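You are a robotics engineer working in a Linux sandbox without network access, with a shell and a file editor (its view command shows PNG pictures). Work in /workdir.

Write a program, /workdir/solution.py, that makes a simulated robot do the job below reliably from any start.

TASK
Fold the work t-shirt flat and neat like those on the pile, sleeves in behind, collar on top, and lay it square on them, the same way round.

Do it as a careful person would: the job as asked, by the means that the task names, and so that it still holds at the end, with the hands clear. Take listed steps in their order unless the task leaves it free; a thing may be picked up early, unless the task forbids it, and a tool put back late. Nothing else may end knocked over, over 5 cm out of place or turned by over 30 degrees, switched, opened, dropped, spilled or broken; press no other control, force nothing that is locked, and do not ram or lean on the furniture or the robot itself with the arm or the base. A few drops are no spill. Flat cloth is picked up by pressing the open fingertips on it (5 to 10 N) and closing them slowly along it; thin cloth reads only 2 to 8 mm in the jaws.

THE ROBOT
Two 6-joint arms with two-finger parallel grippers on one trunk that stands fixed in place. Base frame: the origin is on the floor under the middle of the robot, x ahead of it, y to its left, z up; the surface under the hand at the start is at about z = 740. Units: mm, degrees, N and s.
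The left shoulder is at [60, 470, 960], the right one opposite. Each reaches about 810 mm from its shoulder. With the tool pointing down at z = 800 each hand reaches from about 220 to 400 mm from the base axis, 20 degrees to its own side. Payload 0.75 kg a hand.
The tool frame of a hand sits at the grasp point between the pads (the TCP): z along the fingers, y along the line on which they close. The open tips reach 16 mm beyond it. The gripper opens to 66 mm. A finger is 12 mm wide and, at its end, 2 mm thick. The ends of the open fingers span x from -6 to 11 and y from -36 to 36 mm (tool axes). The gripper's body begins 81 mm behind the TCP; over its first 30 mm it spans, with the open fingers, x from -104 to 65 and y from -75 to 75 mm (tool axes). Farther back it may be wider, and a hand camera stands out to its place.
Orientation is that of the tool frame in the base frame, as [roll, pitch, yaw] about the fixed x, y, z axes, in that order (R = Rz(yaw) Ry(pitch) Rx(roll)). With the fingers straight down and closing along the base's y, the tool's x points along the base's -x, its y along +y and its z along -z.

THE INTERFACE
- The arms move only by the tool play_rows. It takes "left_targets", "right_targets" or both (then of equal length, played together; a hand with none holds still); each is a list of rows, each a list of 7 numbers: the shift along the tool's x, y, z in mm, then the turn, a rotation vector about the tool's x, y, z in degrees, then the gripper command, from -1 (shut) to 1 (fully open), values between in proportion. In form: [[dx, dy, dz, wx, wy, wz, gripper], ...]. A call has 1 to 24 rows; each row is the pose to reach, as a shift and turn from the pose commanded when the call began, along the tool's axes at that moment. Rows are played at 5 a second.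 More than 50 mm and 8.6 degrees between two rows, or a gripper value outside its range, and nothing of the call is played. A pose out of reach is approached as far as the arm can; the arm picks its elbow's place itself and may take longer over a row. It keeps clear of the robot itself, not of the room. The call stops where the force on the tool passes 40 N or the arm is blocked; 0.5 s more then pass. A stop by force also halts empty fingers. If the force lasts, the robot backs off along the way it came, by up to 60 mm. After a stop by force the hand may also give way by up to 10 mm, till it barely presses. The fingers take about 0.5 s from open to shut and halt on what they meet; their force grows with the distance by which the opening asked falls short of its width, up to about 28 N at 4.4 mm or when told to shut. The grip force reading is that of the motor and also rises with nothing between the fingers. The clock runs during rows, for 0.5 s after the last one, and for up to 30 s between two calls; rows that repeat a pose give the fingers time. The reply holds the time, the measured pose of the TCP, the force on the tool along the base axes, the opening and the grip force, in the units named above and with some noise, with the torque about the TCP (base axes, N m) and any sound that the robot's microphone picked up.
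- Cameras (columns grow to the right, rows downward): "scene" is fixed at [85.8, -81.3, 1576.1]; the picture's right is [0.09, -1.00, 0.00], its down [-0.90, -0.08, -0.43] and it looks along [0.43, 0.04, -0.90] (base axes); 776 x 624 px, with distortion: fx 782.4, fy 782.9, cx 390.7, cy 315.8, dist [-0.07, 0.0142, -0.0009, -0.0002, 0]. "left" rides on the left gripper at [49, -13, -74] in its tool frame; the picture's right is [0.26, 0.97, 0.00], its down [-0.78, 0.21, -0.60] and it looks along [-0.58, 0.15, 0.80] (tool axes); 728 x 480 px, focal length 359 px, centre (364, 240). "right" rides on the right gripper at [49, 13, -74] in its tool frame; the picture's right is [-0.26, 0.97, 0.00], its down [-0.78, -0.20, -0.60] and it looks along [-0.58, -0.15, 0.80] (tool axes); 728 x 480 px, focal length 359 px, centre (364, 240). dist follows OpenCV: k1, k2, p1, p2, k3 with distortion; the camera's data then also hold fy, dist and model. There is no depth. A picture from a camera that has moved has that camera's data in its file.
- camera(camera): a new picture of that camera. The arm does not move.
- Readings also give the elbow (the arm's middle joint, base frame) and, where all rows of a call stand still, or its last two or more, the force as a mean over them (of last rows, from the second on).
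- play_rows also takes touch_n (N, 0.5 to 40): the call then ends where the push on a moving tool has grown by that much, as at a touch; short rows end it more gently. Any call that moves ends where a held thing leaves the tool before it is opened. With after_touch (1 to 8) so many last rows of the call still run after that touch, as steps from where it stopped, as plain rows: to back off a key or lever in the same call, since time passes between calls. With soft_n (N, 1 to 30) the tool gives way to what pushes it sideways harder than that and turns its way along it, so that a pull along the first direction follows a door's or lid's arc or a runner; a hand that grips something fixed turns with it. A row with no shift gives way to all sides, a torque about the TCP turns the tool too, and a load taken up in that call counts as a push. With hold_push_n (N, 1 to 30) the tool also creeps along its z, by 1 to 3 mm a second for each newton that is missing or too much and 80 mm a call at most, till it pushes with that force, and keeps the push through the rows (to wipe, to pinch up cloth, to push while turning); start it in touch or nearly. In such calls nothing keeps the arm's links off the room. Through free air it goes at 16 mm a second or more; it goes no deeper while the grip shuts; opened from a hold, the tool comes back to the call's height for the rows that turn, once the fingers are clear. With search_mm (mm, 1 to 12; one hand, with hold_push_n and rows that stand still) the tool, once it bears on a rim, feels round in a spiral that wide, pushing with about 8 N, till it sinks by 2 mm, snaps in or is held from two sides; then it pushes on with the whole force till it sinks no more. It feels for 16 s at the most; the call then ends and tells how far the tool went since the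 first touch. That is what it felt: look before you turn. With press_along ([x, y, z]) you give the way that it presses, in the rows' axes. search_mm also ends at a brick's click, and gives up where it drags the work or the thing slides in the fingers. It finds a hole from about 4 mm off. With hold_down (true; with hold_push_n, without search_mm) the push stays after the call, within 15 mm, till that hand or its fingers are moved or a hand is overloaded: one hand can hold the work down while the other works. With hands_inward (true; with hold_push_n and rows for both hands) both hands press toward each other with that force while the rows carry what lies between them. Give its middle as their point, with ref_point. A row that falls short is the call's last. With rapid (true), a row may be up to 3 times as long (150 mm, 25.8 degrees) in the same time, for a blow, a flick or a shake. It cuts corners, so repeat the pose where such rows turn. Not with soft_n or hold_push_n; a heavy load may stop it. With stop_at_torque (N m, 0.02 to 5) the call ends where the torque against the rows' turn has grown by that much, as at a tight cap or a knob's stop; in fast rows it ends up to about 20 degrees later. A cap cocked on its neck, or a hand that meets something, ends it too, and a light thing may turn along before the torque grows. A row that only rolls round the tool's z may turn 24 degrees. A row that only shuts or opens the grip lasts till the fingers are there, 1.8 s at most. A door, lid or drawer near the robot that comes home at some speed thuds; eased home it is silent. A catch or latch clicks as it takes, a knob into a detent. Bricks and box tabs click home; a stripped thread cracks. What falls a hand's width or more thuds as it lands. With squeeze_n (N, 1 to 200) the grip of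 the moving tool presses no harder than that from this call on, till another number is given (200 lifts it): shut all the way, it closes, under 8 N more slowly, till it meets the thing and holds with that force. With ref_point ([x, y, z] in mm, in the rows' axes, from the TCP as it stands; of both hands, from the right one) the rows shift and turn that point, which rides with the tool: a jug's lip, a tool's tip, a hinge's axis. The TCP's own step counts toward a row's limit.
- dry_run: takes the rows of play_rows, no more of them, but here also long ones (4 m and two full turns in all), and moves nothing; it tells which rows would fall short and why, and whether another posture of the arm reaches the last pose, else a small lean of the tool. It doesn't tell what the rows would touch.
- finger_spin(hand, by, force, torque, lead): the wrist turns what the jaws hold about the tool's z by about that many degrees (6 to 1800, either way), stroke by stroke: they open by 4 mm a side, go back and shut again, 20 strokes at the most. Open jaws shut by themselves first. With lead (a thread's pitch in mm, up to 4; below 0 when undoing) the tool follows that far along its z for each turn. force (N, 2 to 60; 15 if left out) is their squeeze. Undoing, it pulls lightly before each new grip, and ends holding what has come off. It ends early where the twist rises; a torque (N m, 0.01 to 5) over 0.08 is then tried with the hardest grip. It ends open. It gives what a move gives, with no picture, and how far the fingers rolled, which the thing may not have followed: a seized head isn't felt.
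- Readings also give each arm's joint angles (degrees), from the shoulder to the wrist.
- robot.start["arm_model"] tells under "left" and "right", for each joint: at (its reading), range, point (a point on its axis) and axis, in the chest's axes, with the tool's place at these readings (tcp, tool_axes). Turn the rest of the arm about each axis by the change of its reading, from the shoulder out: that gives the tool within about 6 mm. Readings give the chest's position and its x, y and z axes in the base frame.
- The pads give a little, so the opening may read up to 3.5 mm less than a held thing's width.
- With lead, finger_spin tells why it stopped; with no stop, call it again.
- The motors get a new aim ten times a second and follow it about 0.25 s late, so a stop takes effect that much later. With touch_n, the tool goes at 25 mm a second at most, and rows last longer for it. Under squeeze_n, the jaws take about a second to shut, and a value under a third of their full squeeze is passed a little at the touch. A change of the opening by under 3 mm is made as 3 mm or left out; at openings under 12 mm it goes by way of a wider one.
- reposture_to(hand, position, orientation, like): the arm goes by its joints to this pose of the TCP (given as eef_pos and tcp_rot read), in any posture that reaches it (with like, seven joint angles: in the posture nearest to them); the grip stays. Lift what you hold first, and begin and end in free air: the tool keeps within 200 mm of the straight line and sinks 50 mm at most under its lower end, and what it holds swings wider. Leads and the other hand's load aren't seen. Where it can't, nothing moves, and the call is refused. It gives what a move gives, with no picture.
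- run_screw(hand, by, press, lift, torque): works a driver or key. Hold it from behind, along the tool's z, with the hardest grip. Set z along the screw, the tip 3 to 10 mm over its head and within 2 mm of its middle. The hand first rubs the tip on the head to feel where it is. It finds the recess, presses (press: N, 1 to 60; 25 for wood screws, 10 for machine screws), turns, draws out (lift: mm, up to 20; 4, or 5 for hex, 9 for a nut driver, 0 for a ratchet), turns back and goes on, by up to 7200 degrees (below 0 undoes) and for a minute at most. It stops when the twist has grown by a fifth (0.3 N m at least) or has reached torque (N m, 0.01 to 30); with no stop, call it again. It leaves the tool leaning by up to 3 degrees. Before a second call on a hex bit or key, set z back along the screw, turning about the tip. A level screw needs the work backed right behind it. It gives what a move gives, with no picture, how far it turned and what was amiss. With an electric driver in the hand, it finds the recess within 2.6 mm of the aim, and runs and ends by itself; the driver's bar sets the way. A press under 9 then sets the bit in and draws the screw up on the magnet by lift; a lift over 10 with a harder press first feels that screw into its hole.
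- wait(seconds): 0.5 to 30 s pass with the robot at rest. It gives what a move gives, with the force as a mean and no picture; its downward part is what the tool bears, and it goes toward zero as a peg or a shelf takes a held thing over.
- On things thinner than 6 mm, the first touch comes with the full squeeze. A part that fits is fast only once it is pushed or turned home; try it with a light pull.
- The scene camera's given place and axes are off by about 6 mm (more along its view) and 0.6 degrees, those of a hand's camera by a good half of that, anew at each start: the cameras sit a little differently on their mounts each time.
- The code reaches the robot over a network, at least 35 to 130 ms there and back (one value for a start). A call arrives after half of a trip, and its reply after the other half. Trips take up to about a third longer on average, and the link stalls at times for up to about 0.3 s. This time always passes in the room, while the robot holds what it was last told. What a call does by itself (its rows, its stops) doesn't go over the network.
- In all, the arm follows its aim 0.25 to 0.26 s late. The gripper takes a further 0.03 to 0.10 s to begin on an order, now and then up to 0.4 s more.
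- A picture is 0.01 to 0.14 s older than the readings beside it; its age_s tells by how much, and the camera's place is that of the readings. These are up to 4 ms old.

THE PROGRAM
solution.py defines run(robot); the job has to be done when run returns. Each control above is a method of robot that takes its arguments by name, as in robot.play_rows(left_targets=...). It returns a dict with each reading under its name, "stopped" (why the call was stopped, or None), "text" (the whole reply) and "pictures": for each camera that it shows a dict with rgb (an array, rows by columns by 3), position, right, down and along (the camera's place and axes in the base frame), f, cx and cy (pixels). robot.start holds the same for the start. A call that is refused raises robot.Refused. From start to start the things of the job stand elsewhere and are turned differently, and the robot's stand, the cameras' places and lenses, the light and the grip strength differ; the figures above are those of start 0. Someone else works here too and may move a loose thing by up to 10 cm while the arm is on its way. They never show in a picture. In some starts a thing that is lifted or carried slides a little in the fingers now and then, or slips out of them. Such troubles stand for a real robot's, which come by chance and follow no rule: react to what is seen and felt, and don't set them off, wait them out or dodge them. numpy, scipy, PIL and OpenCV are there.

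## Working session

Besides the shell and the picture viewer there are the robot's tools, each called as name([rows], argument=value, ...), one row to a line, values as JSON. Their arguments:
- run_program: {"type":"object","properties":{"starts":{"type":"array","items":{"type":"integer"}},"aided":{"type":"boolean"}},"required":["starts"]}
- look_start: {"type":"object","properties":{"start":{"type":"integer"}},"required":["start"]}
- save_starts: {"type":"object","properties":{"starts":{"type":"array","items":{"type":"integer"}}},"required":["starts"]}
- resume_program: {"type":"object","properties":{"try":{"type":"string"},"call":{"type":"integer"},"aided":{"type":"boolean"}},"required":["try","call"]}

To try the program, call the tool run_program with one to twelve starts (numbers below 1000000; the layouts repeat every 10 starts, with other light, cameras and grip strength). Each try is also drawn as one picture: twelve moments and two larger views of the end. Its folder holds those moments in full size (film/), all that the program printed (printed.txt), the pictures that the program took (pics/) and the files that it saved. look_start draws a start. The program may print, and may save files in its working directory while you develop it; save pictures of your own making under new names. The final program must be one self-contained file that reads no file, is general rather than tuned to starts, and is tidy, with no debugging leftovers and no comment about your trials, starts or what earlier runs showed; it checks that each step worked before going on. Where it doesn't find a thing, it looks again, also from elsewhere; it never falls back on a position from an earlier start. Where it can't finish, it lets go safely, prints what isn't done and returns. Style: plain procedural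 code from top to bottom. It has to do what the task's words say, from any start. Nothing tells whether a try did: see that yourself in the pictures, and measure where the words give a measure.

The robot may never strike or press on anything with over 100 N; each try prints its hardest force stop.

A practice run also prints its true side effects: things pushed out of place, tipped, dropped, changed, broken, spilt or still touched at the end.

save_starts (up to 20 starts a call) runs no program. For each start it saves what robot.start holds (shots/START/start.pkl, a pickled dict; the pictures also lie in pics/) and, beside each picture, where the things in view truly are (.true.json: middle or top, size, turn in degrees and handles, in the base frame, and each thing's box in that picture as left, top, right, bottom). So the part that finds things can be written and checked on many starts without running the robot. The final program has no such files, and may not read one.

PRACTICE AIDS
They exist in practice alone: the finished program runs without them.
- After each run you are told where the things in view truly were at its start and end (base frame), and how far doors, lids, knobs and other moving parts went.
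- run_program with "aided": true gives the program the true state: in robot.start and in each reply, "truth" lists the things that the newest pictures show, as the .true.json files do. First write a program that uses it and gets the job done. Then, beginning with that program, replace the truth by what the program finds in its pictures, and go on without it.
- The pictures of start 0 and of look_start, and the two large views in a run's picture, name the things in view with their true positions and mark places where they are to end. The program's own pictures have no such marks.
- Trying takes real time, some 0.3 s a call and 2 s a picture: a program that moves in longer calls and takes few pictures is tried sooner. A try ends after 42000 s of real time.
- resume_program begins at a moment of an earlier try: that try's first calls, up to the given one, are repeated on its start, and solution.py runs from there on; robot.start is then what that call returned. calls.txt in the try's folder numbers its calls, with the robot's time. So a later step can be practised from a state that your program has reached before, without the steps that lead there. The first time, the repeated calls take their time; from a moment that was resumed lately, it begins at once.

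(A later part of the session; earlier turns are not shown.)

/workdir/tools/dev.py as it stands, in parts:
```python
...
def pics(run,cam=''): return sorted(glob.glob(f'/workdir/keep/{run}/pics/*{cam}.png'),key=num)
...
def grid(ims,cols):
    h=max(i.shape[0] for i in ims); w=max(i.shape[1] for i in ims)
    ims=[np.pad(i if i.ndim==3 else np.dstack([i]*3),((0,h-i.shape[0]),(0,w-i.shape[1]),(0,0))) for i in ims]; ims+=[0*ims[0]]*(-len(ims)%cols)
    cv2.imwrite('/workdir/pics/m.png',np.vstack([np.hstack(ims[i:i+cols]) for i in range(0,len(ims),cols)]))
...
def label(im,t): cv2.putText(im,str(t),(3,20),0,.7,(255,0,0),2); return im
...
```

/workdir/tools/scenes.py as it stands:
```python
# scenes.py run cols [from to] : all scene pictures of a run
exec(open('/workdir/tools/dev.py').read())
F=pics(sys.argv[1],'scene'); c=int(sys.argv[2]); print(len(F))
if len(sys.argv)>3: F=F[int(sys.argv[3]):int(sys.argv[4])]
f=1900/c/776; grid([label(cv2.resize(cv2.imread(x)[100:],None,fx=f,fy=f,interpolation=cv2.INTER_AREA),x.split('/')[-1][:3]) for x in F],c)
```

View /workdir/pics/m1.png

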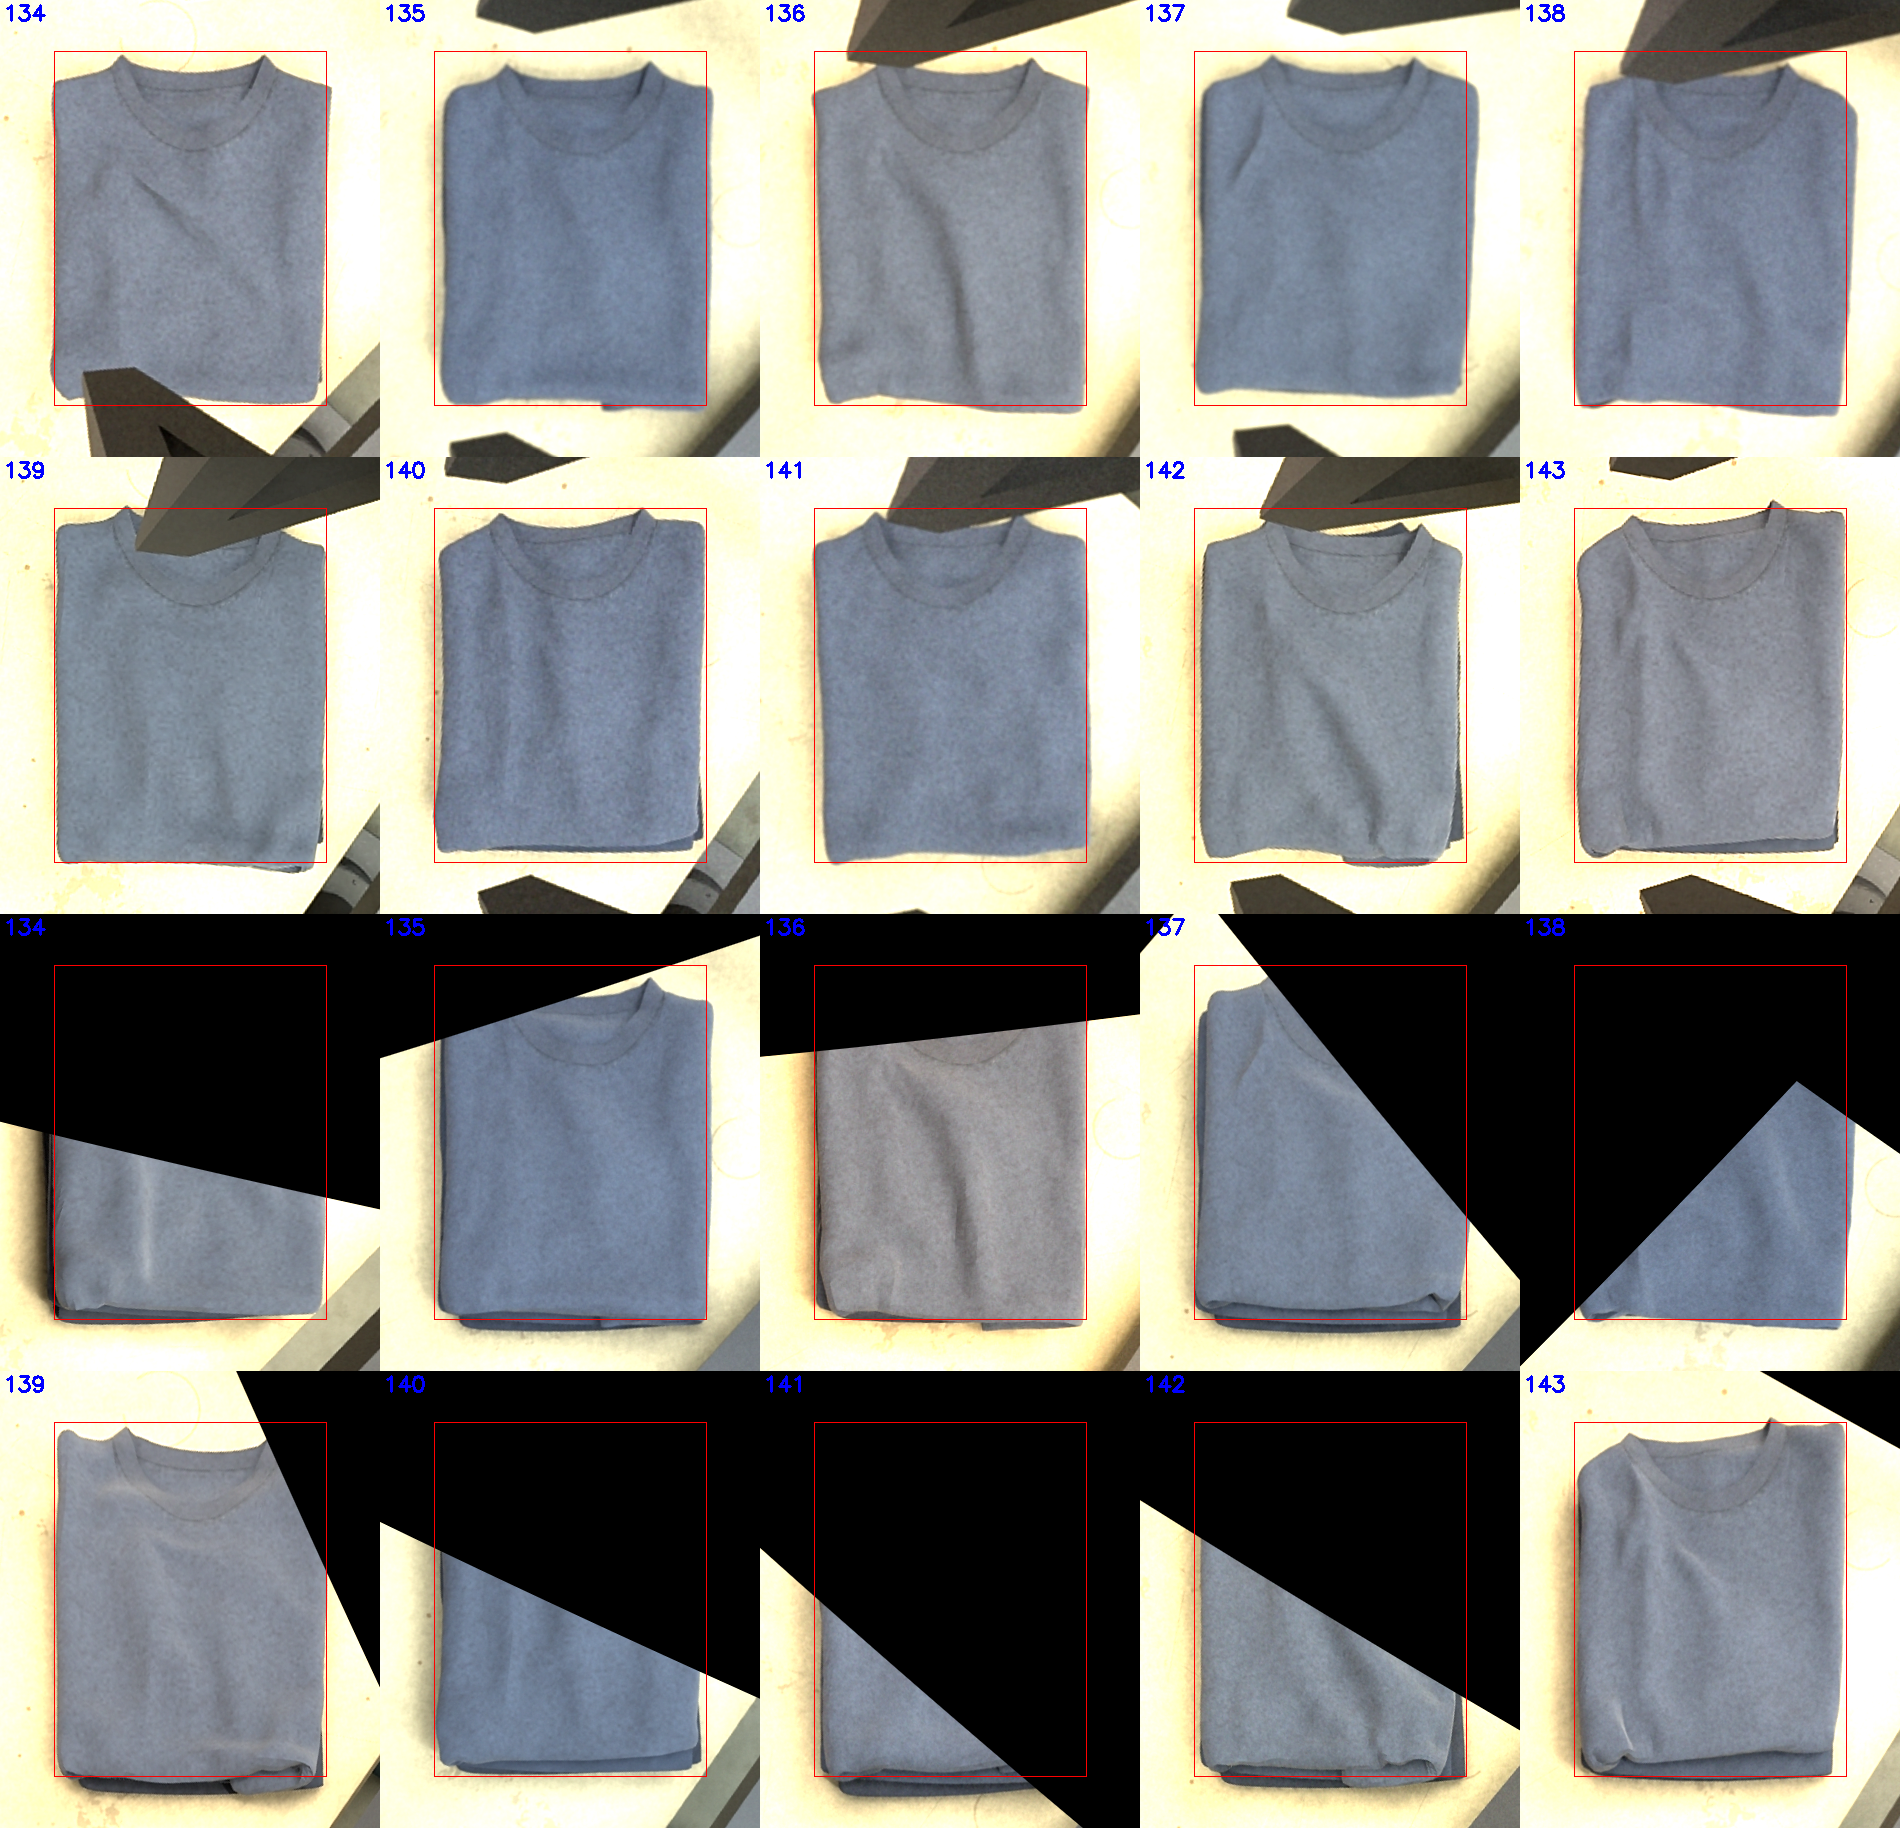

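View /workdir/pics/m.png

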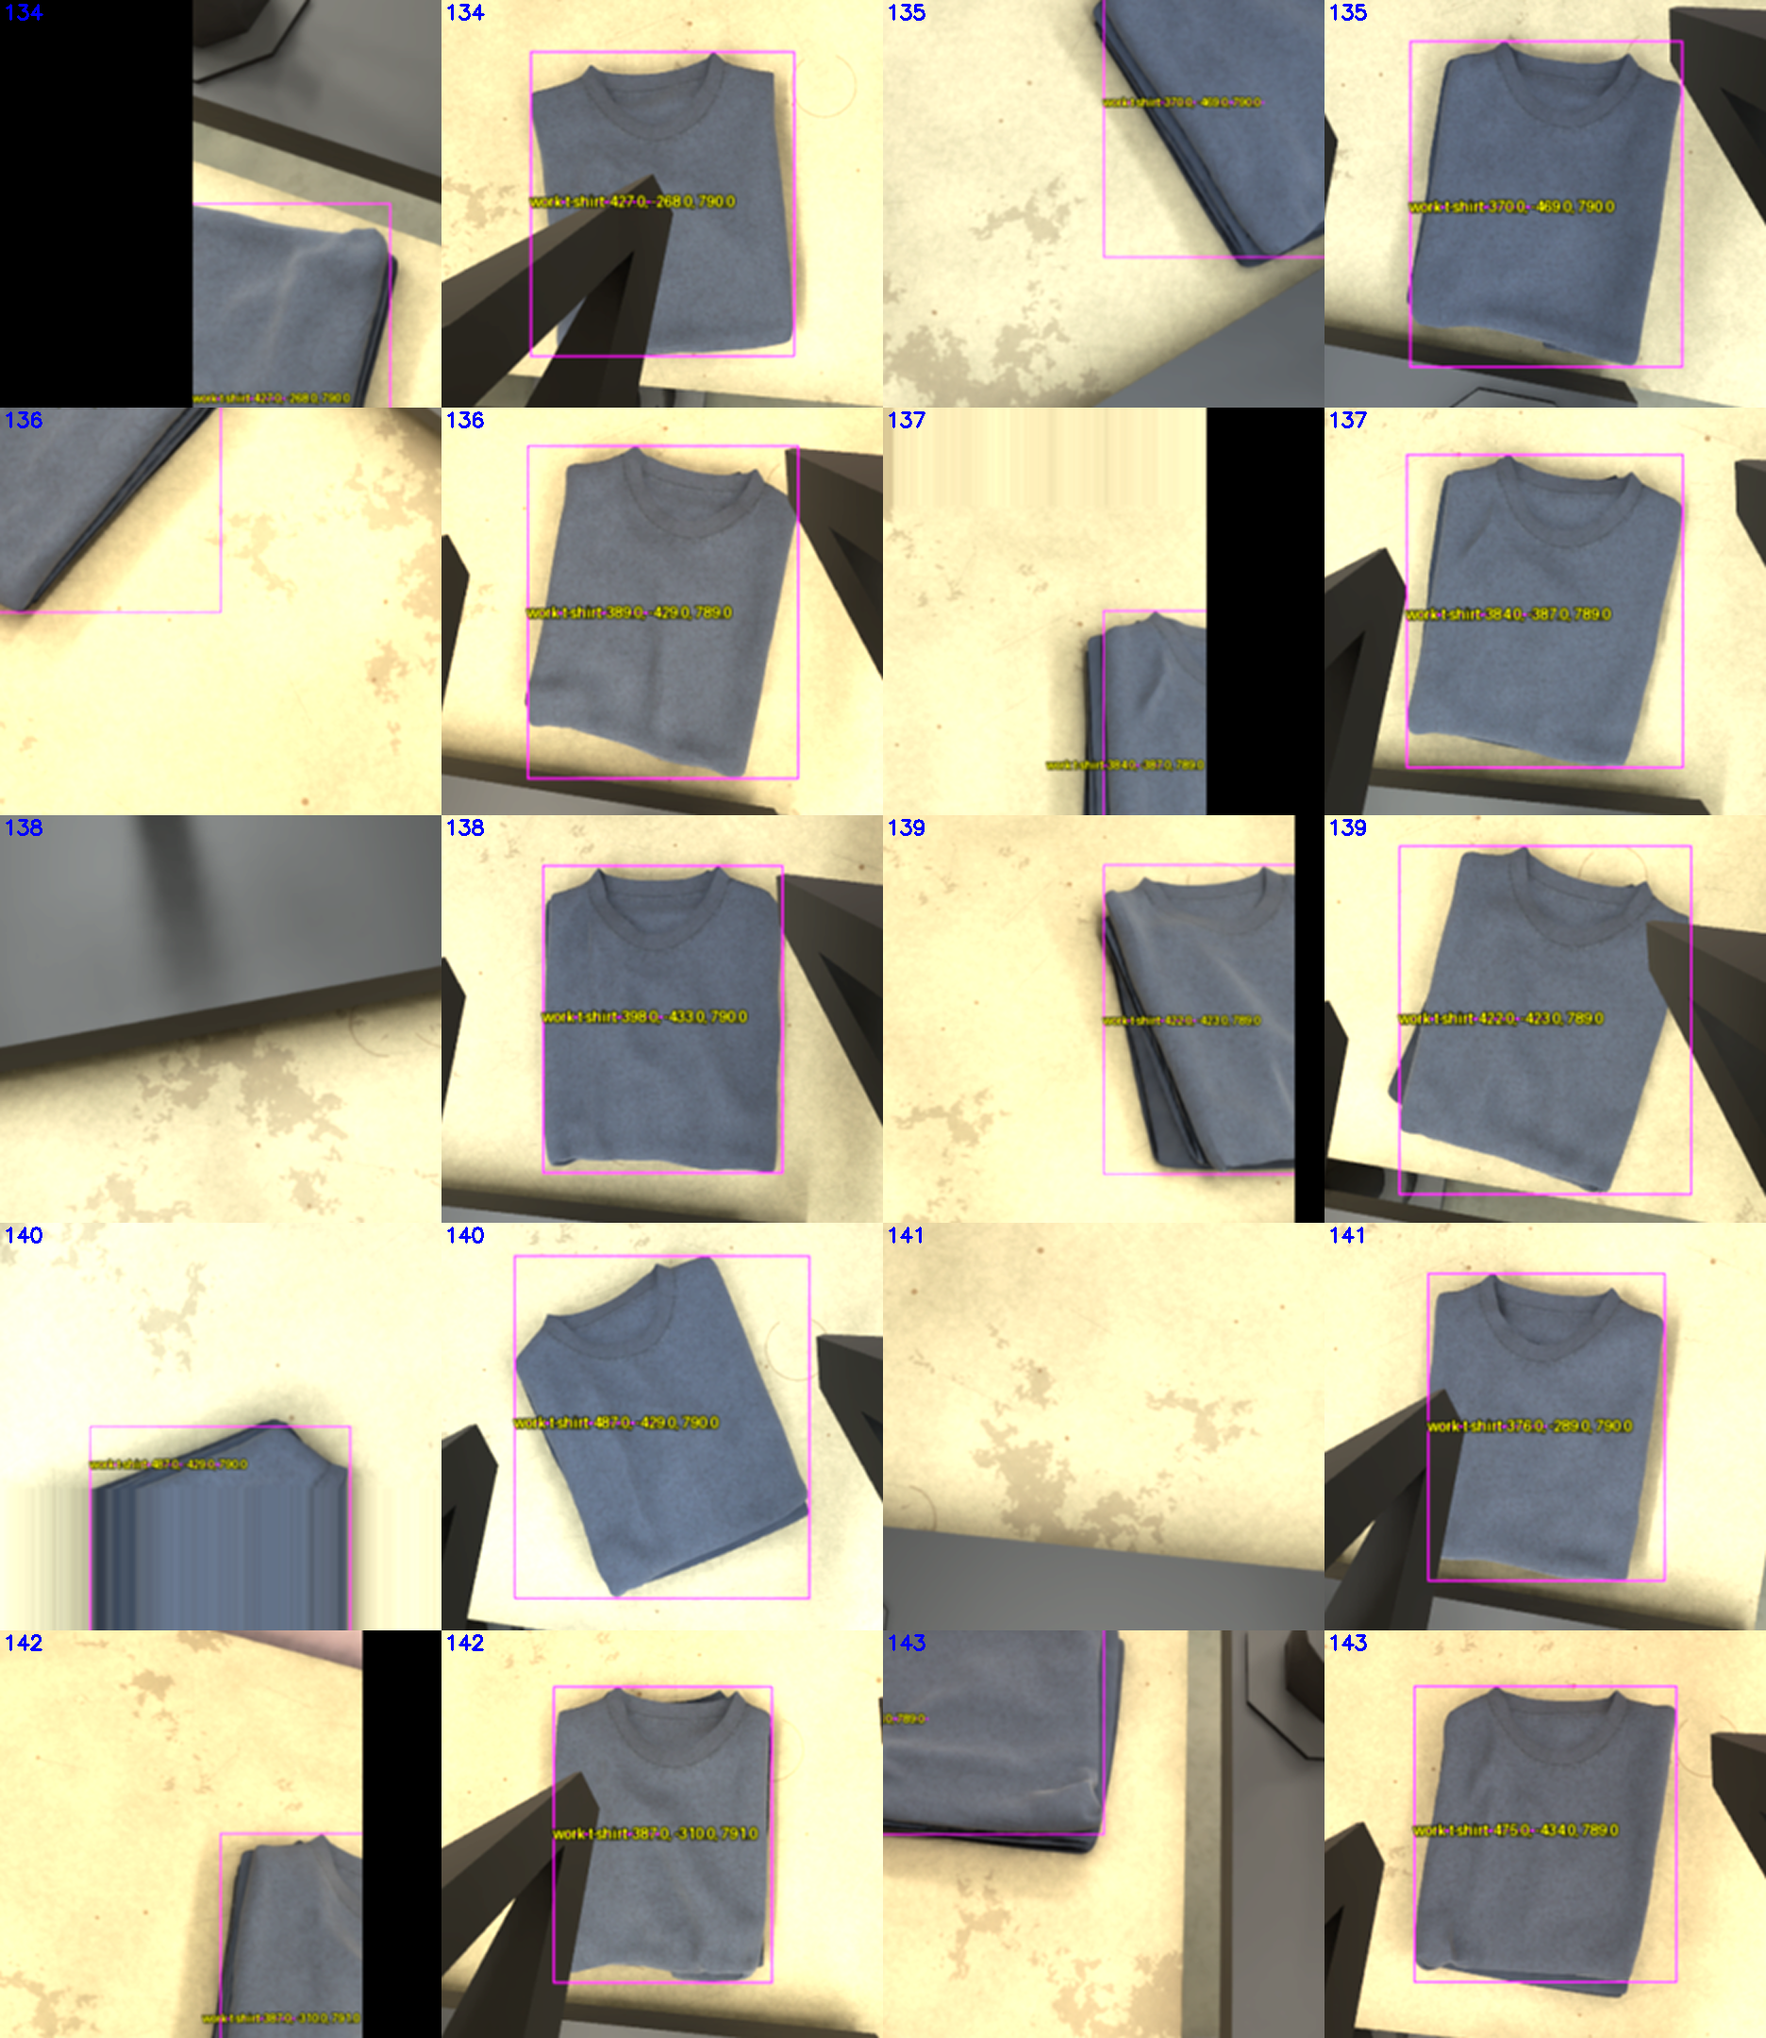

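```bash
cd /workdir; cat > /tmp/v.py <<'E'
exec(open('/workdir/tools/dev.py').read())
F=pics(sys.argv[1])[-int(sys.argv[2]):]
grid([label(cv2.resize(cv2.imread(f),(620,440)),f.split('/')[-1]) for f in F],3)
E
python3 /tmp/v.py 061_start139 12; cp pics/m.png pics/m1.png; grep -v "camera\|play_rows$" runs/061_start142/calls.txt; python3 tools/scenes.py 061_start142 5; cat src/b_motion.py
```

```text
156 276.8 s wait
18

# ---------------------------------------------------------------- moving the hands
# A hand's aim is [x, y, z, head, lean x, lean y, grip]: the jaws close across the heading, and the
# fingertips lean away from straight down by the lean vector.

TIP = 16.0
HAND_POINTS = np.array([[x, y, z] for x in (-104, 0, 68) for y in (-75, 0, 75) for z in (-81, -96, -111)]
                       + [[-135, 0, -125], [75, 0, -65], [45, 0, -170], [0, 45, -170], [0, -45, -170]], float)


def azimuth(hand, p):
    return bearing(np.asarray(p[:2]) - SHOULDER[hand][:2])


def tool_axes(head, lean):
    turn = Rotation.from_rotvec([lean[1], -lean[0], 0], degrees=True) * Rotation.from_euler('z', head, degrees=True)
    return turn.as_matrix() * [-1, 1, -1]


def pointing(lean):
    tilt = np.radians(np.hypot(*lean))
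    return np.append(np.radians(lean) * np.sinc(tilt / np.pi), -np.cos(tilt))


def reaches(hand, p, lean):
    """Whether the arm's links and joint ranges allow this pose."""
    upper, fore = 305.8, 300.0
    wrist = p - 200 * pointing(lean) - SHOULDER[hand]
    out, span = np.hypot(*wrist[:2]), np.linalg.norm(wrist)
    if not 150 < span < 597 or out < 60:
        return False
    rise = np.arctan2(wrist[2], out) + np.arccos((upper ** 2 + span ** 2 - fore ** 2) / (2 * upper * span))
    forearm = (wrist - upper * np.append(wrist[:2] / out * np.cos(rise), np.sin(rise))) / fore
    return 10.5 < np.degrees(rise) < 170 and forearm @ pointing(lean) > np.cos(np.radians(119))


def clears(p, head, lean):
    """Whether the hand's body stays off the table and off the platform that the arms stand on."""
    body = p + HAND_POINTS @ tool_axes(head, lean).T
    return body[:, 2].min() > TABLE + 15 and ((body[:, 0] > 188) | (body[:, 2] > 848)).all()


def least_lean(hand, p, lean):
    """The lean, with as much added outward as the reach to p needs."""
    out = way(azimuth(hand, p))
    for extra in range(125):
        if reaches(hand, p, lean + extra * out):
            return lean + extra * out
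    raise Trouble(f'the {hand} hand cannot reach {np.round(p)}')


def measured(hand):
    return np.array(state['reply'][hand + '_eef_pos'], float)


def width(hand):
    return state['reply'][hand + '_grip_width']


def aim(hand):
    return state[hand][:3].copy()


def adopt_reading(hand, grip):
    """Takes the measured pose for the aim."""
    p = measured(hand)
    axes = Rotation.from_euler('xyz', state['reply'][hand + '_tcp_rot'], degrees=True).as_matrix()
    z = axes[:, 2]
    lean = way(bearing(z)) * np.degrees(np.arctan2(np.hypot(*z[:2]), -z[2]))
    x = Rotation.from_rotvec([-lean[1], lean[0], 0], degrees=True).apply(-axes[:, 0])
    state[hand] = np.array([*p, azimuth(hand, p) + wrap(bearing(x) - azimuth(hand, p)), *lean, grip])


def goal(p=None, head=None, lean=None, grip=None):
    """A waypoint. What is left out stays; a plain number as lean means away from the shoulder."""
    return p, head, lean, grip


def tips_to(hand, p, head):
    """The waypoint that brings the fingertips to p, as upright as the reach allows."""
    p = np.asarray(p, float)
    lean = 90 * way(azimuth(hand, p)) * (np.linalg.norm(p - SHOULDER[hand]) > 600)
    for _ in range(3):
        lean = least_lean(hand, p - TIP * pointing(lean), np.zeros(2))
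    return goal(p - TIP * pointing(lean), head, lean)


def within_range(hand, pose):
    out = azimuth(hand, pose)
    head = np.clip(pose[3], out - 171, out + 171)
    return np.array([*pose[:3], head, *least_lean(hand, pose[:3], pose[4:6]), pose[6]])


def next_aim(hand, last, waypoint):
    p, head, lean, grip = waypoint
    new = last.copy()
    if p is not None:
        arm = p - SHOULDER[hand]
        new[:3] = SHOULDER[hand] + arm * min(1, 792 / np.linalg.norm(arm))
    if head is not None:
        new[3] = head
    if lean is not None:
        new[4:6] = lean * way(azimuth(hand, new)) if np.isscalar(lean) else lean
    if grip is not None:
        new[6] = grip
    return within_range(hand, new)


def rows_between(starts, ends, step, turn):
    """Equally many aims for each hand, no farther apart than a row may be."""
    count = 1
    while True:
        rows, excess = {}, 0
        for hand in starts:
            rows[hand] = np.linspace(starts[hand], ends[hand], count + 1)
            for row in rows[hand][1:-1]:
                row[:] = within_range(hand, row)
            change = np.diff(rows[hand], axis=0)
            turns = Rotation.from_matrix([tool_axes(row[3], row[4:6]) for row in rows[hand]])
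            angle = np.degrees((turns[:-1].inv() * turns[1:]).magnitude().max())
            limit = turn if change[:, [0, 1, 2, 4, 5]].any() else 23
            excess = max(excess, np.linalg.norm(change[:, :3], axis=1).max() / step,
                         np.abs(change[:, 3]).max() / 30, angle / limit)
        if excess <= 1:
            return {hand: list(rows[hand][1:]) for hand in rows}
        if count > 200:
            raise Trouble('no smooth way to the pose')
        count = max(count + 1, int(count * min(excess, 4)))


def play(rows, rapid):
    """Plays the rows. Gives None, or how many were played where the last of these fell short."""
    targets = {}
    for hand in rows:
        axes = tool_axes(state[hand][3], state[hand][4:6])
        targets[hand + '_targets'] = [
            [*(axes.T @ (row[:3] - aim(hand))).tolist(),
             *Rotation.from_matrix(axes.T @ tool_axes(row[3], row[4:6])).as_rotvec(degrees=True).tolist(),
             float(row[6])] for row in rows[hand]]
    try:
        reply = state['reply'] = state['robot'].play_rows(**targets, rapid=rapid)
    except state['robot'].Refused as refusal:
        raise Trouble(f'a move was refused: {refusal}')
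    short = re.search(r'out of reach.*?row (\d+)', reply['text'])
    for hand in rows:
        state[hand] = rows[hand][int(short[1]) - 1 if short else -1].copy()
    trace_move(rows)  #D
    for hand in rows:
        if reply['stopped'] or f'{hand} hand out of reach' in reply['text']:
            adopt_reading(hand, state[hand][6])
    if reply['stopped']:
        raise Trouble(reply['stopped'])
    return short and int(short[1])


def move(step=45, rapid=False, **ways):
    """Takes the hands (left=, right=) together through their waypoints. A row that falls short is passed by."""
    limits = (85, 17) if rapid else (step, 8)
    last = {hand: state[hand] for hand in ways}
    rows = {hand: [] for hand in ways}
    for i in range(max(map(len, ways.values()))):
        new = {hand: next_aim(hand, last[hand], ways[hand][i] if i < len(ways[hand]) else goal()) for hand in ways}
        for hand, part in rows_between(last, new, *limits).items():
            rows[hand] += part
        last = new
    misses = 0
    while any(map(len, rows.values())):
        played = play({hand: rows[hand][:24] for hand in rows}, rapid)
        rows = {hand: rows[hand][played or 24:] for hand in rows}
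        if played and any(map(len, rows.values())):
            onward = {hand: rows[hand][:2][-1] for hand in rows}
            joint = rows_between({hand: state[hand] for hand in rows}, onward, *limits)
            rows = {hand: joint[hand] + rows[hand][2:] for hand in rows}
            misses += 1
        if misses > 5:
            break
    if any(np.linalg.norm(aim(hand) - last[hand][:3]) > 25 for hand in ways):
        raise Trouble('a pose was out of reach')


def shift(hands, by):
    move(**{hand: [goal(aim(hand) + by)] for hand in hands})


def upward_force(hand):
    return state['reply'][hand + '_ft_force'][2]


def press(free):
    """Lowers the hands till each pushes some 8 N more than it read in free air. An arm is softer farther out."""
    for _ in range(7):
        ways = {}
        for hand in free:
            missing = 8.5 - (upward_force(hand) - free[hand])
            softness = (np.linalg.norm((aim(hand) - SHOULDER[hand])[:2]) / 560) ** 2
            if missing < -8 or missing > 3 and measured(hand)[2] - aim(hand)[2] < 22:
                ways[hand] = [goal(aim(hand) - [0, 0, np.sign(missing) * np.clip(abs(missing) * softness, 2.5, 9)])]
        if not ways:
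            return
        move(**ways)


def shut(hands):
    """Closes the fingers slowly. The slight rocking keeps a row from waiting on jaws that cloth has halted."""
    poses = {hand: state[hand].copy() for hand in hands}
    for _ in range(5):
        ways = {}
        for hand, pose in poses.items():
            grips = [*np.linspace(min(1, width(hand) / 33 - 1), -1, 7)[1:], -1, -1, -1]
            ways[hand] = [goal(pose[:3] + at(1.2 * (-1) ** i * way(pose[3]), 0), pose[3], pose[4:6], grip)
                          for i, grip in enumerate(grips)]
        try:
            return move(**ways)
        except Trouble as trouble:
            for hand in hands:
                poses[hand][2] += 4 if 'force' in str(trouble) and hand in str(trouble) else 0
    raise Trouble('the fingers did not close')


def holds(hand):
    return state[hand][6] < -0.9 and width(hand) > 0.6


def check_hold(hands):
    for hand in hands:
        if not holds(hand):
            raise Trouble(f'the {hand} hand holds no cloth')


def release(hands, up=120):
    steps = ((1.5, -0.3), (3, 0.3), (12, 0.3), (up, 1))
    move(**{hand: [goal(aim(hand) + [0, 0, rise], grip=grip) for rise, grip in steps] for hand in hands})
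```

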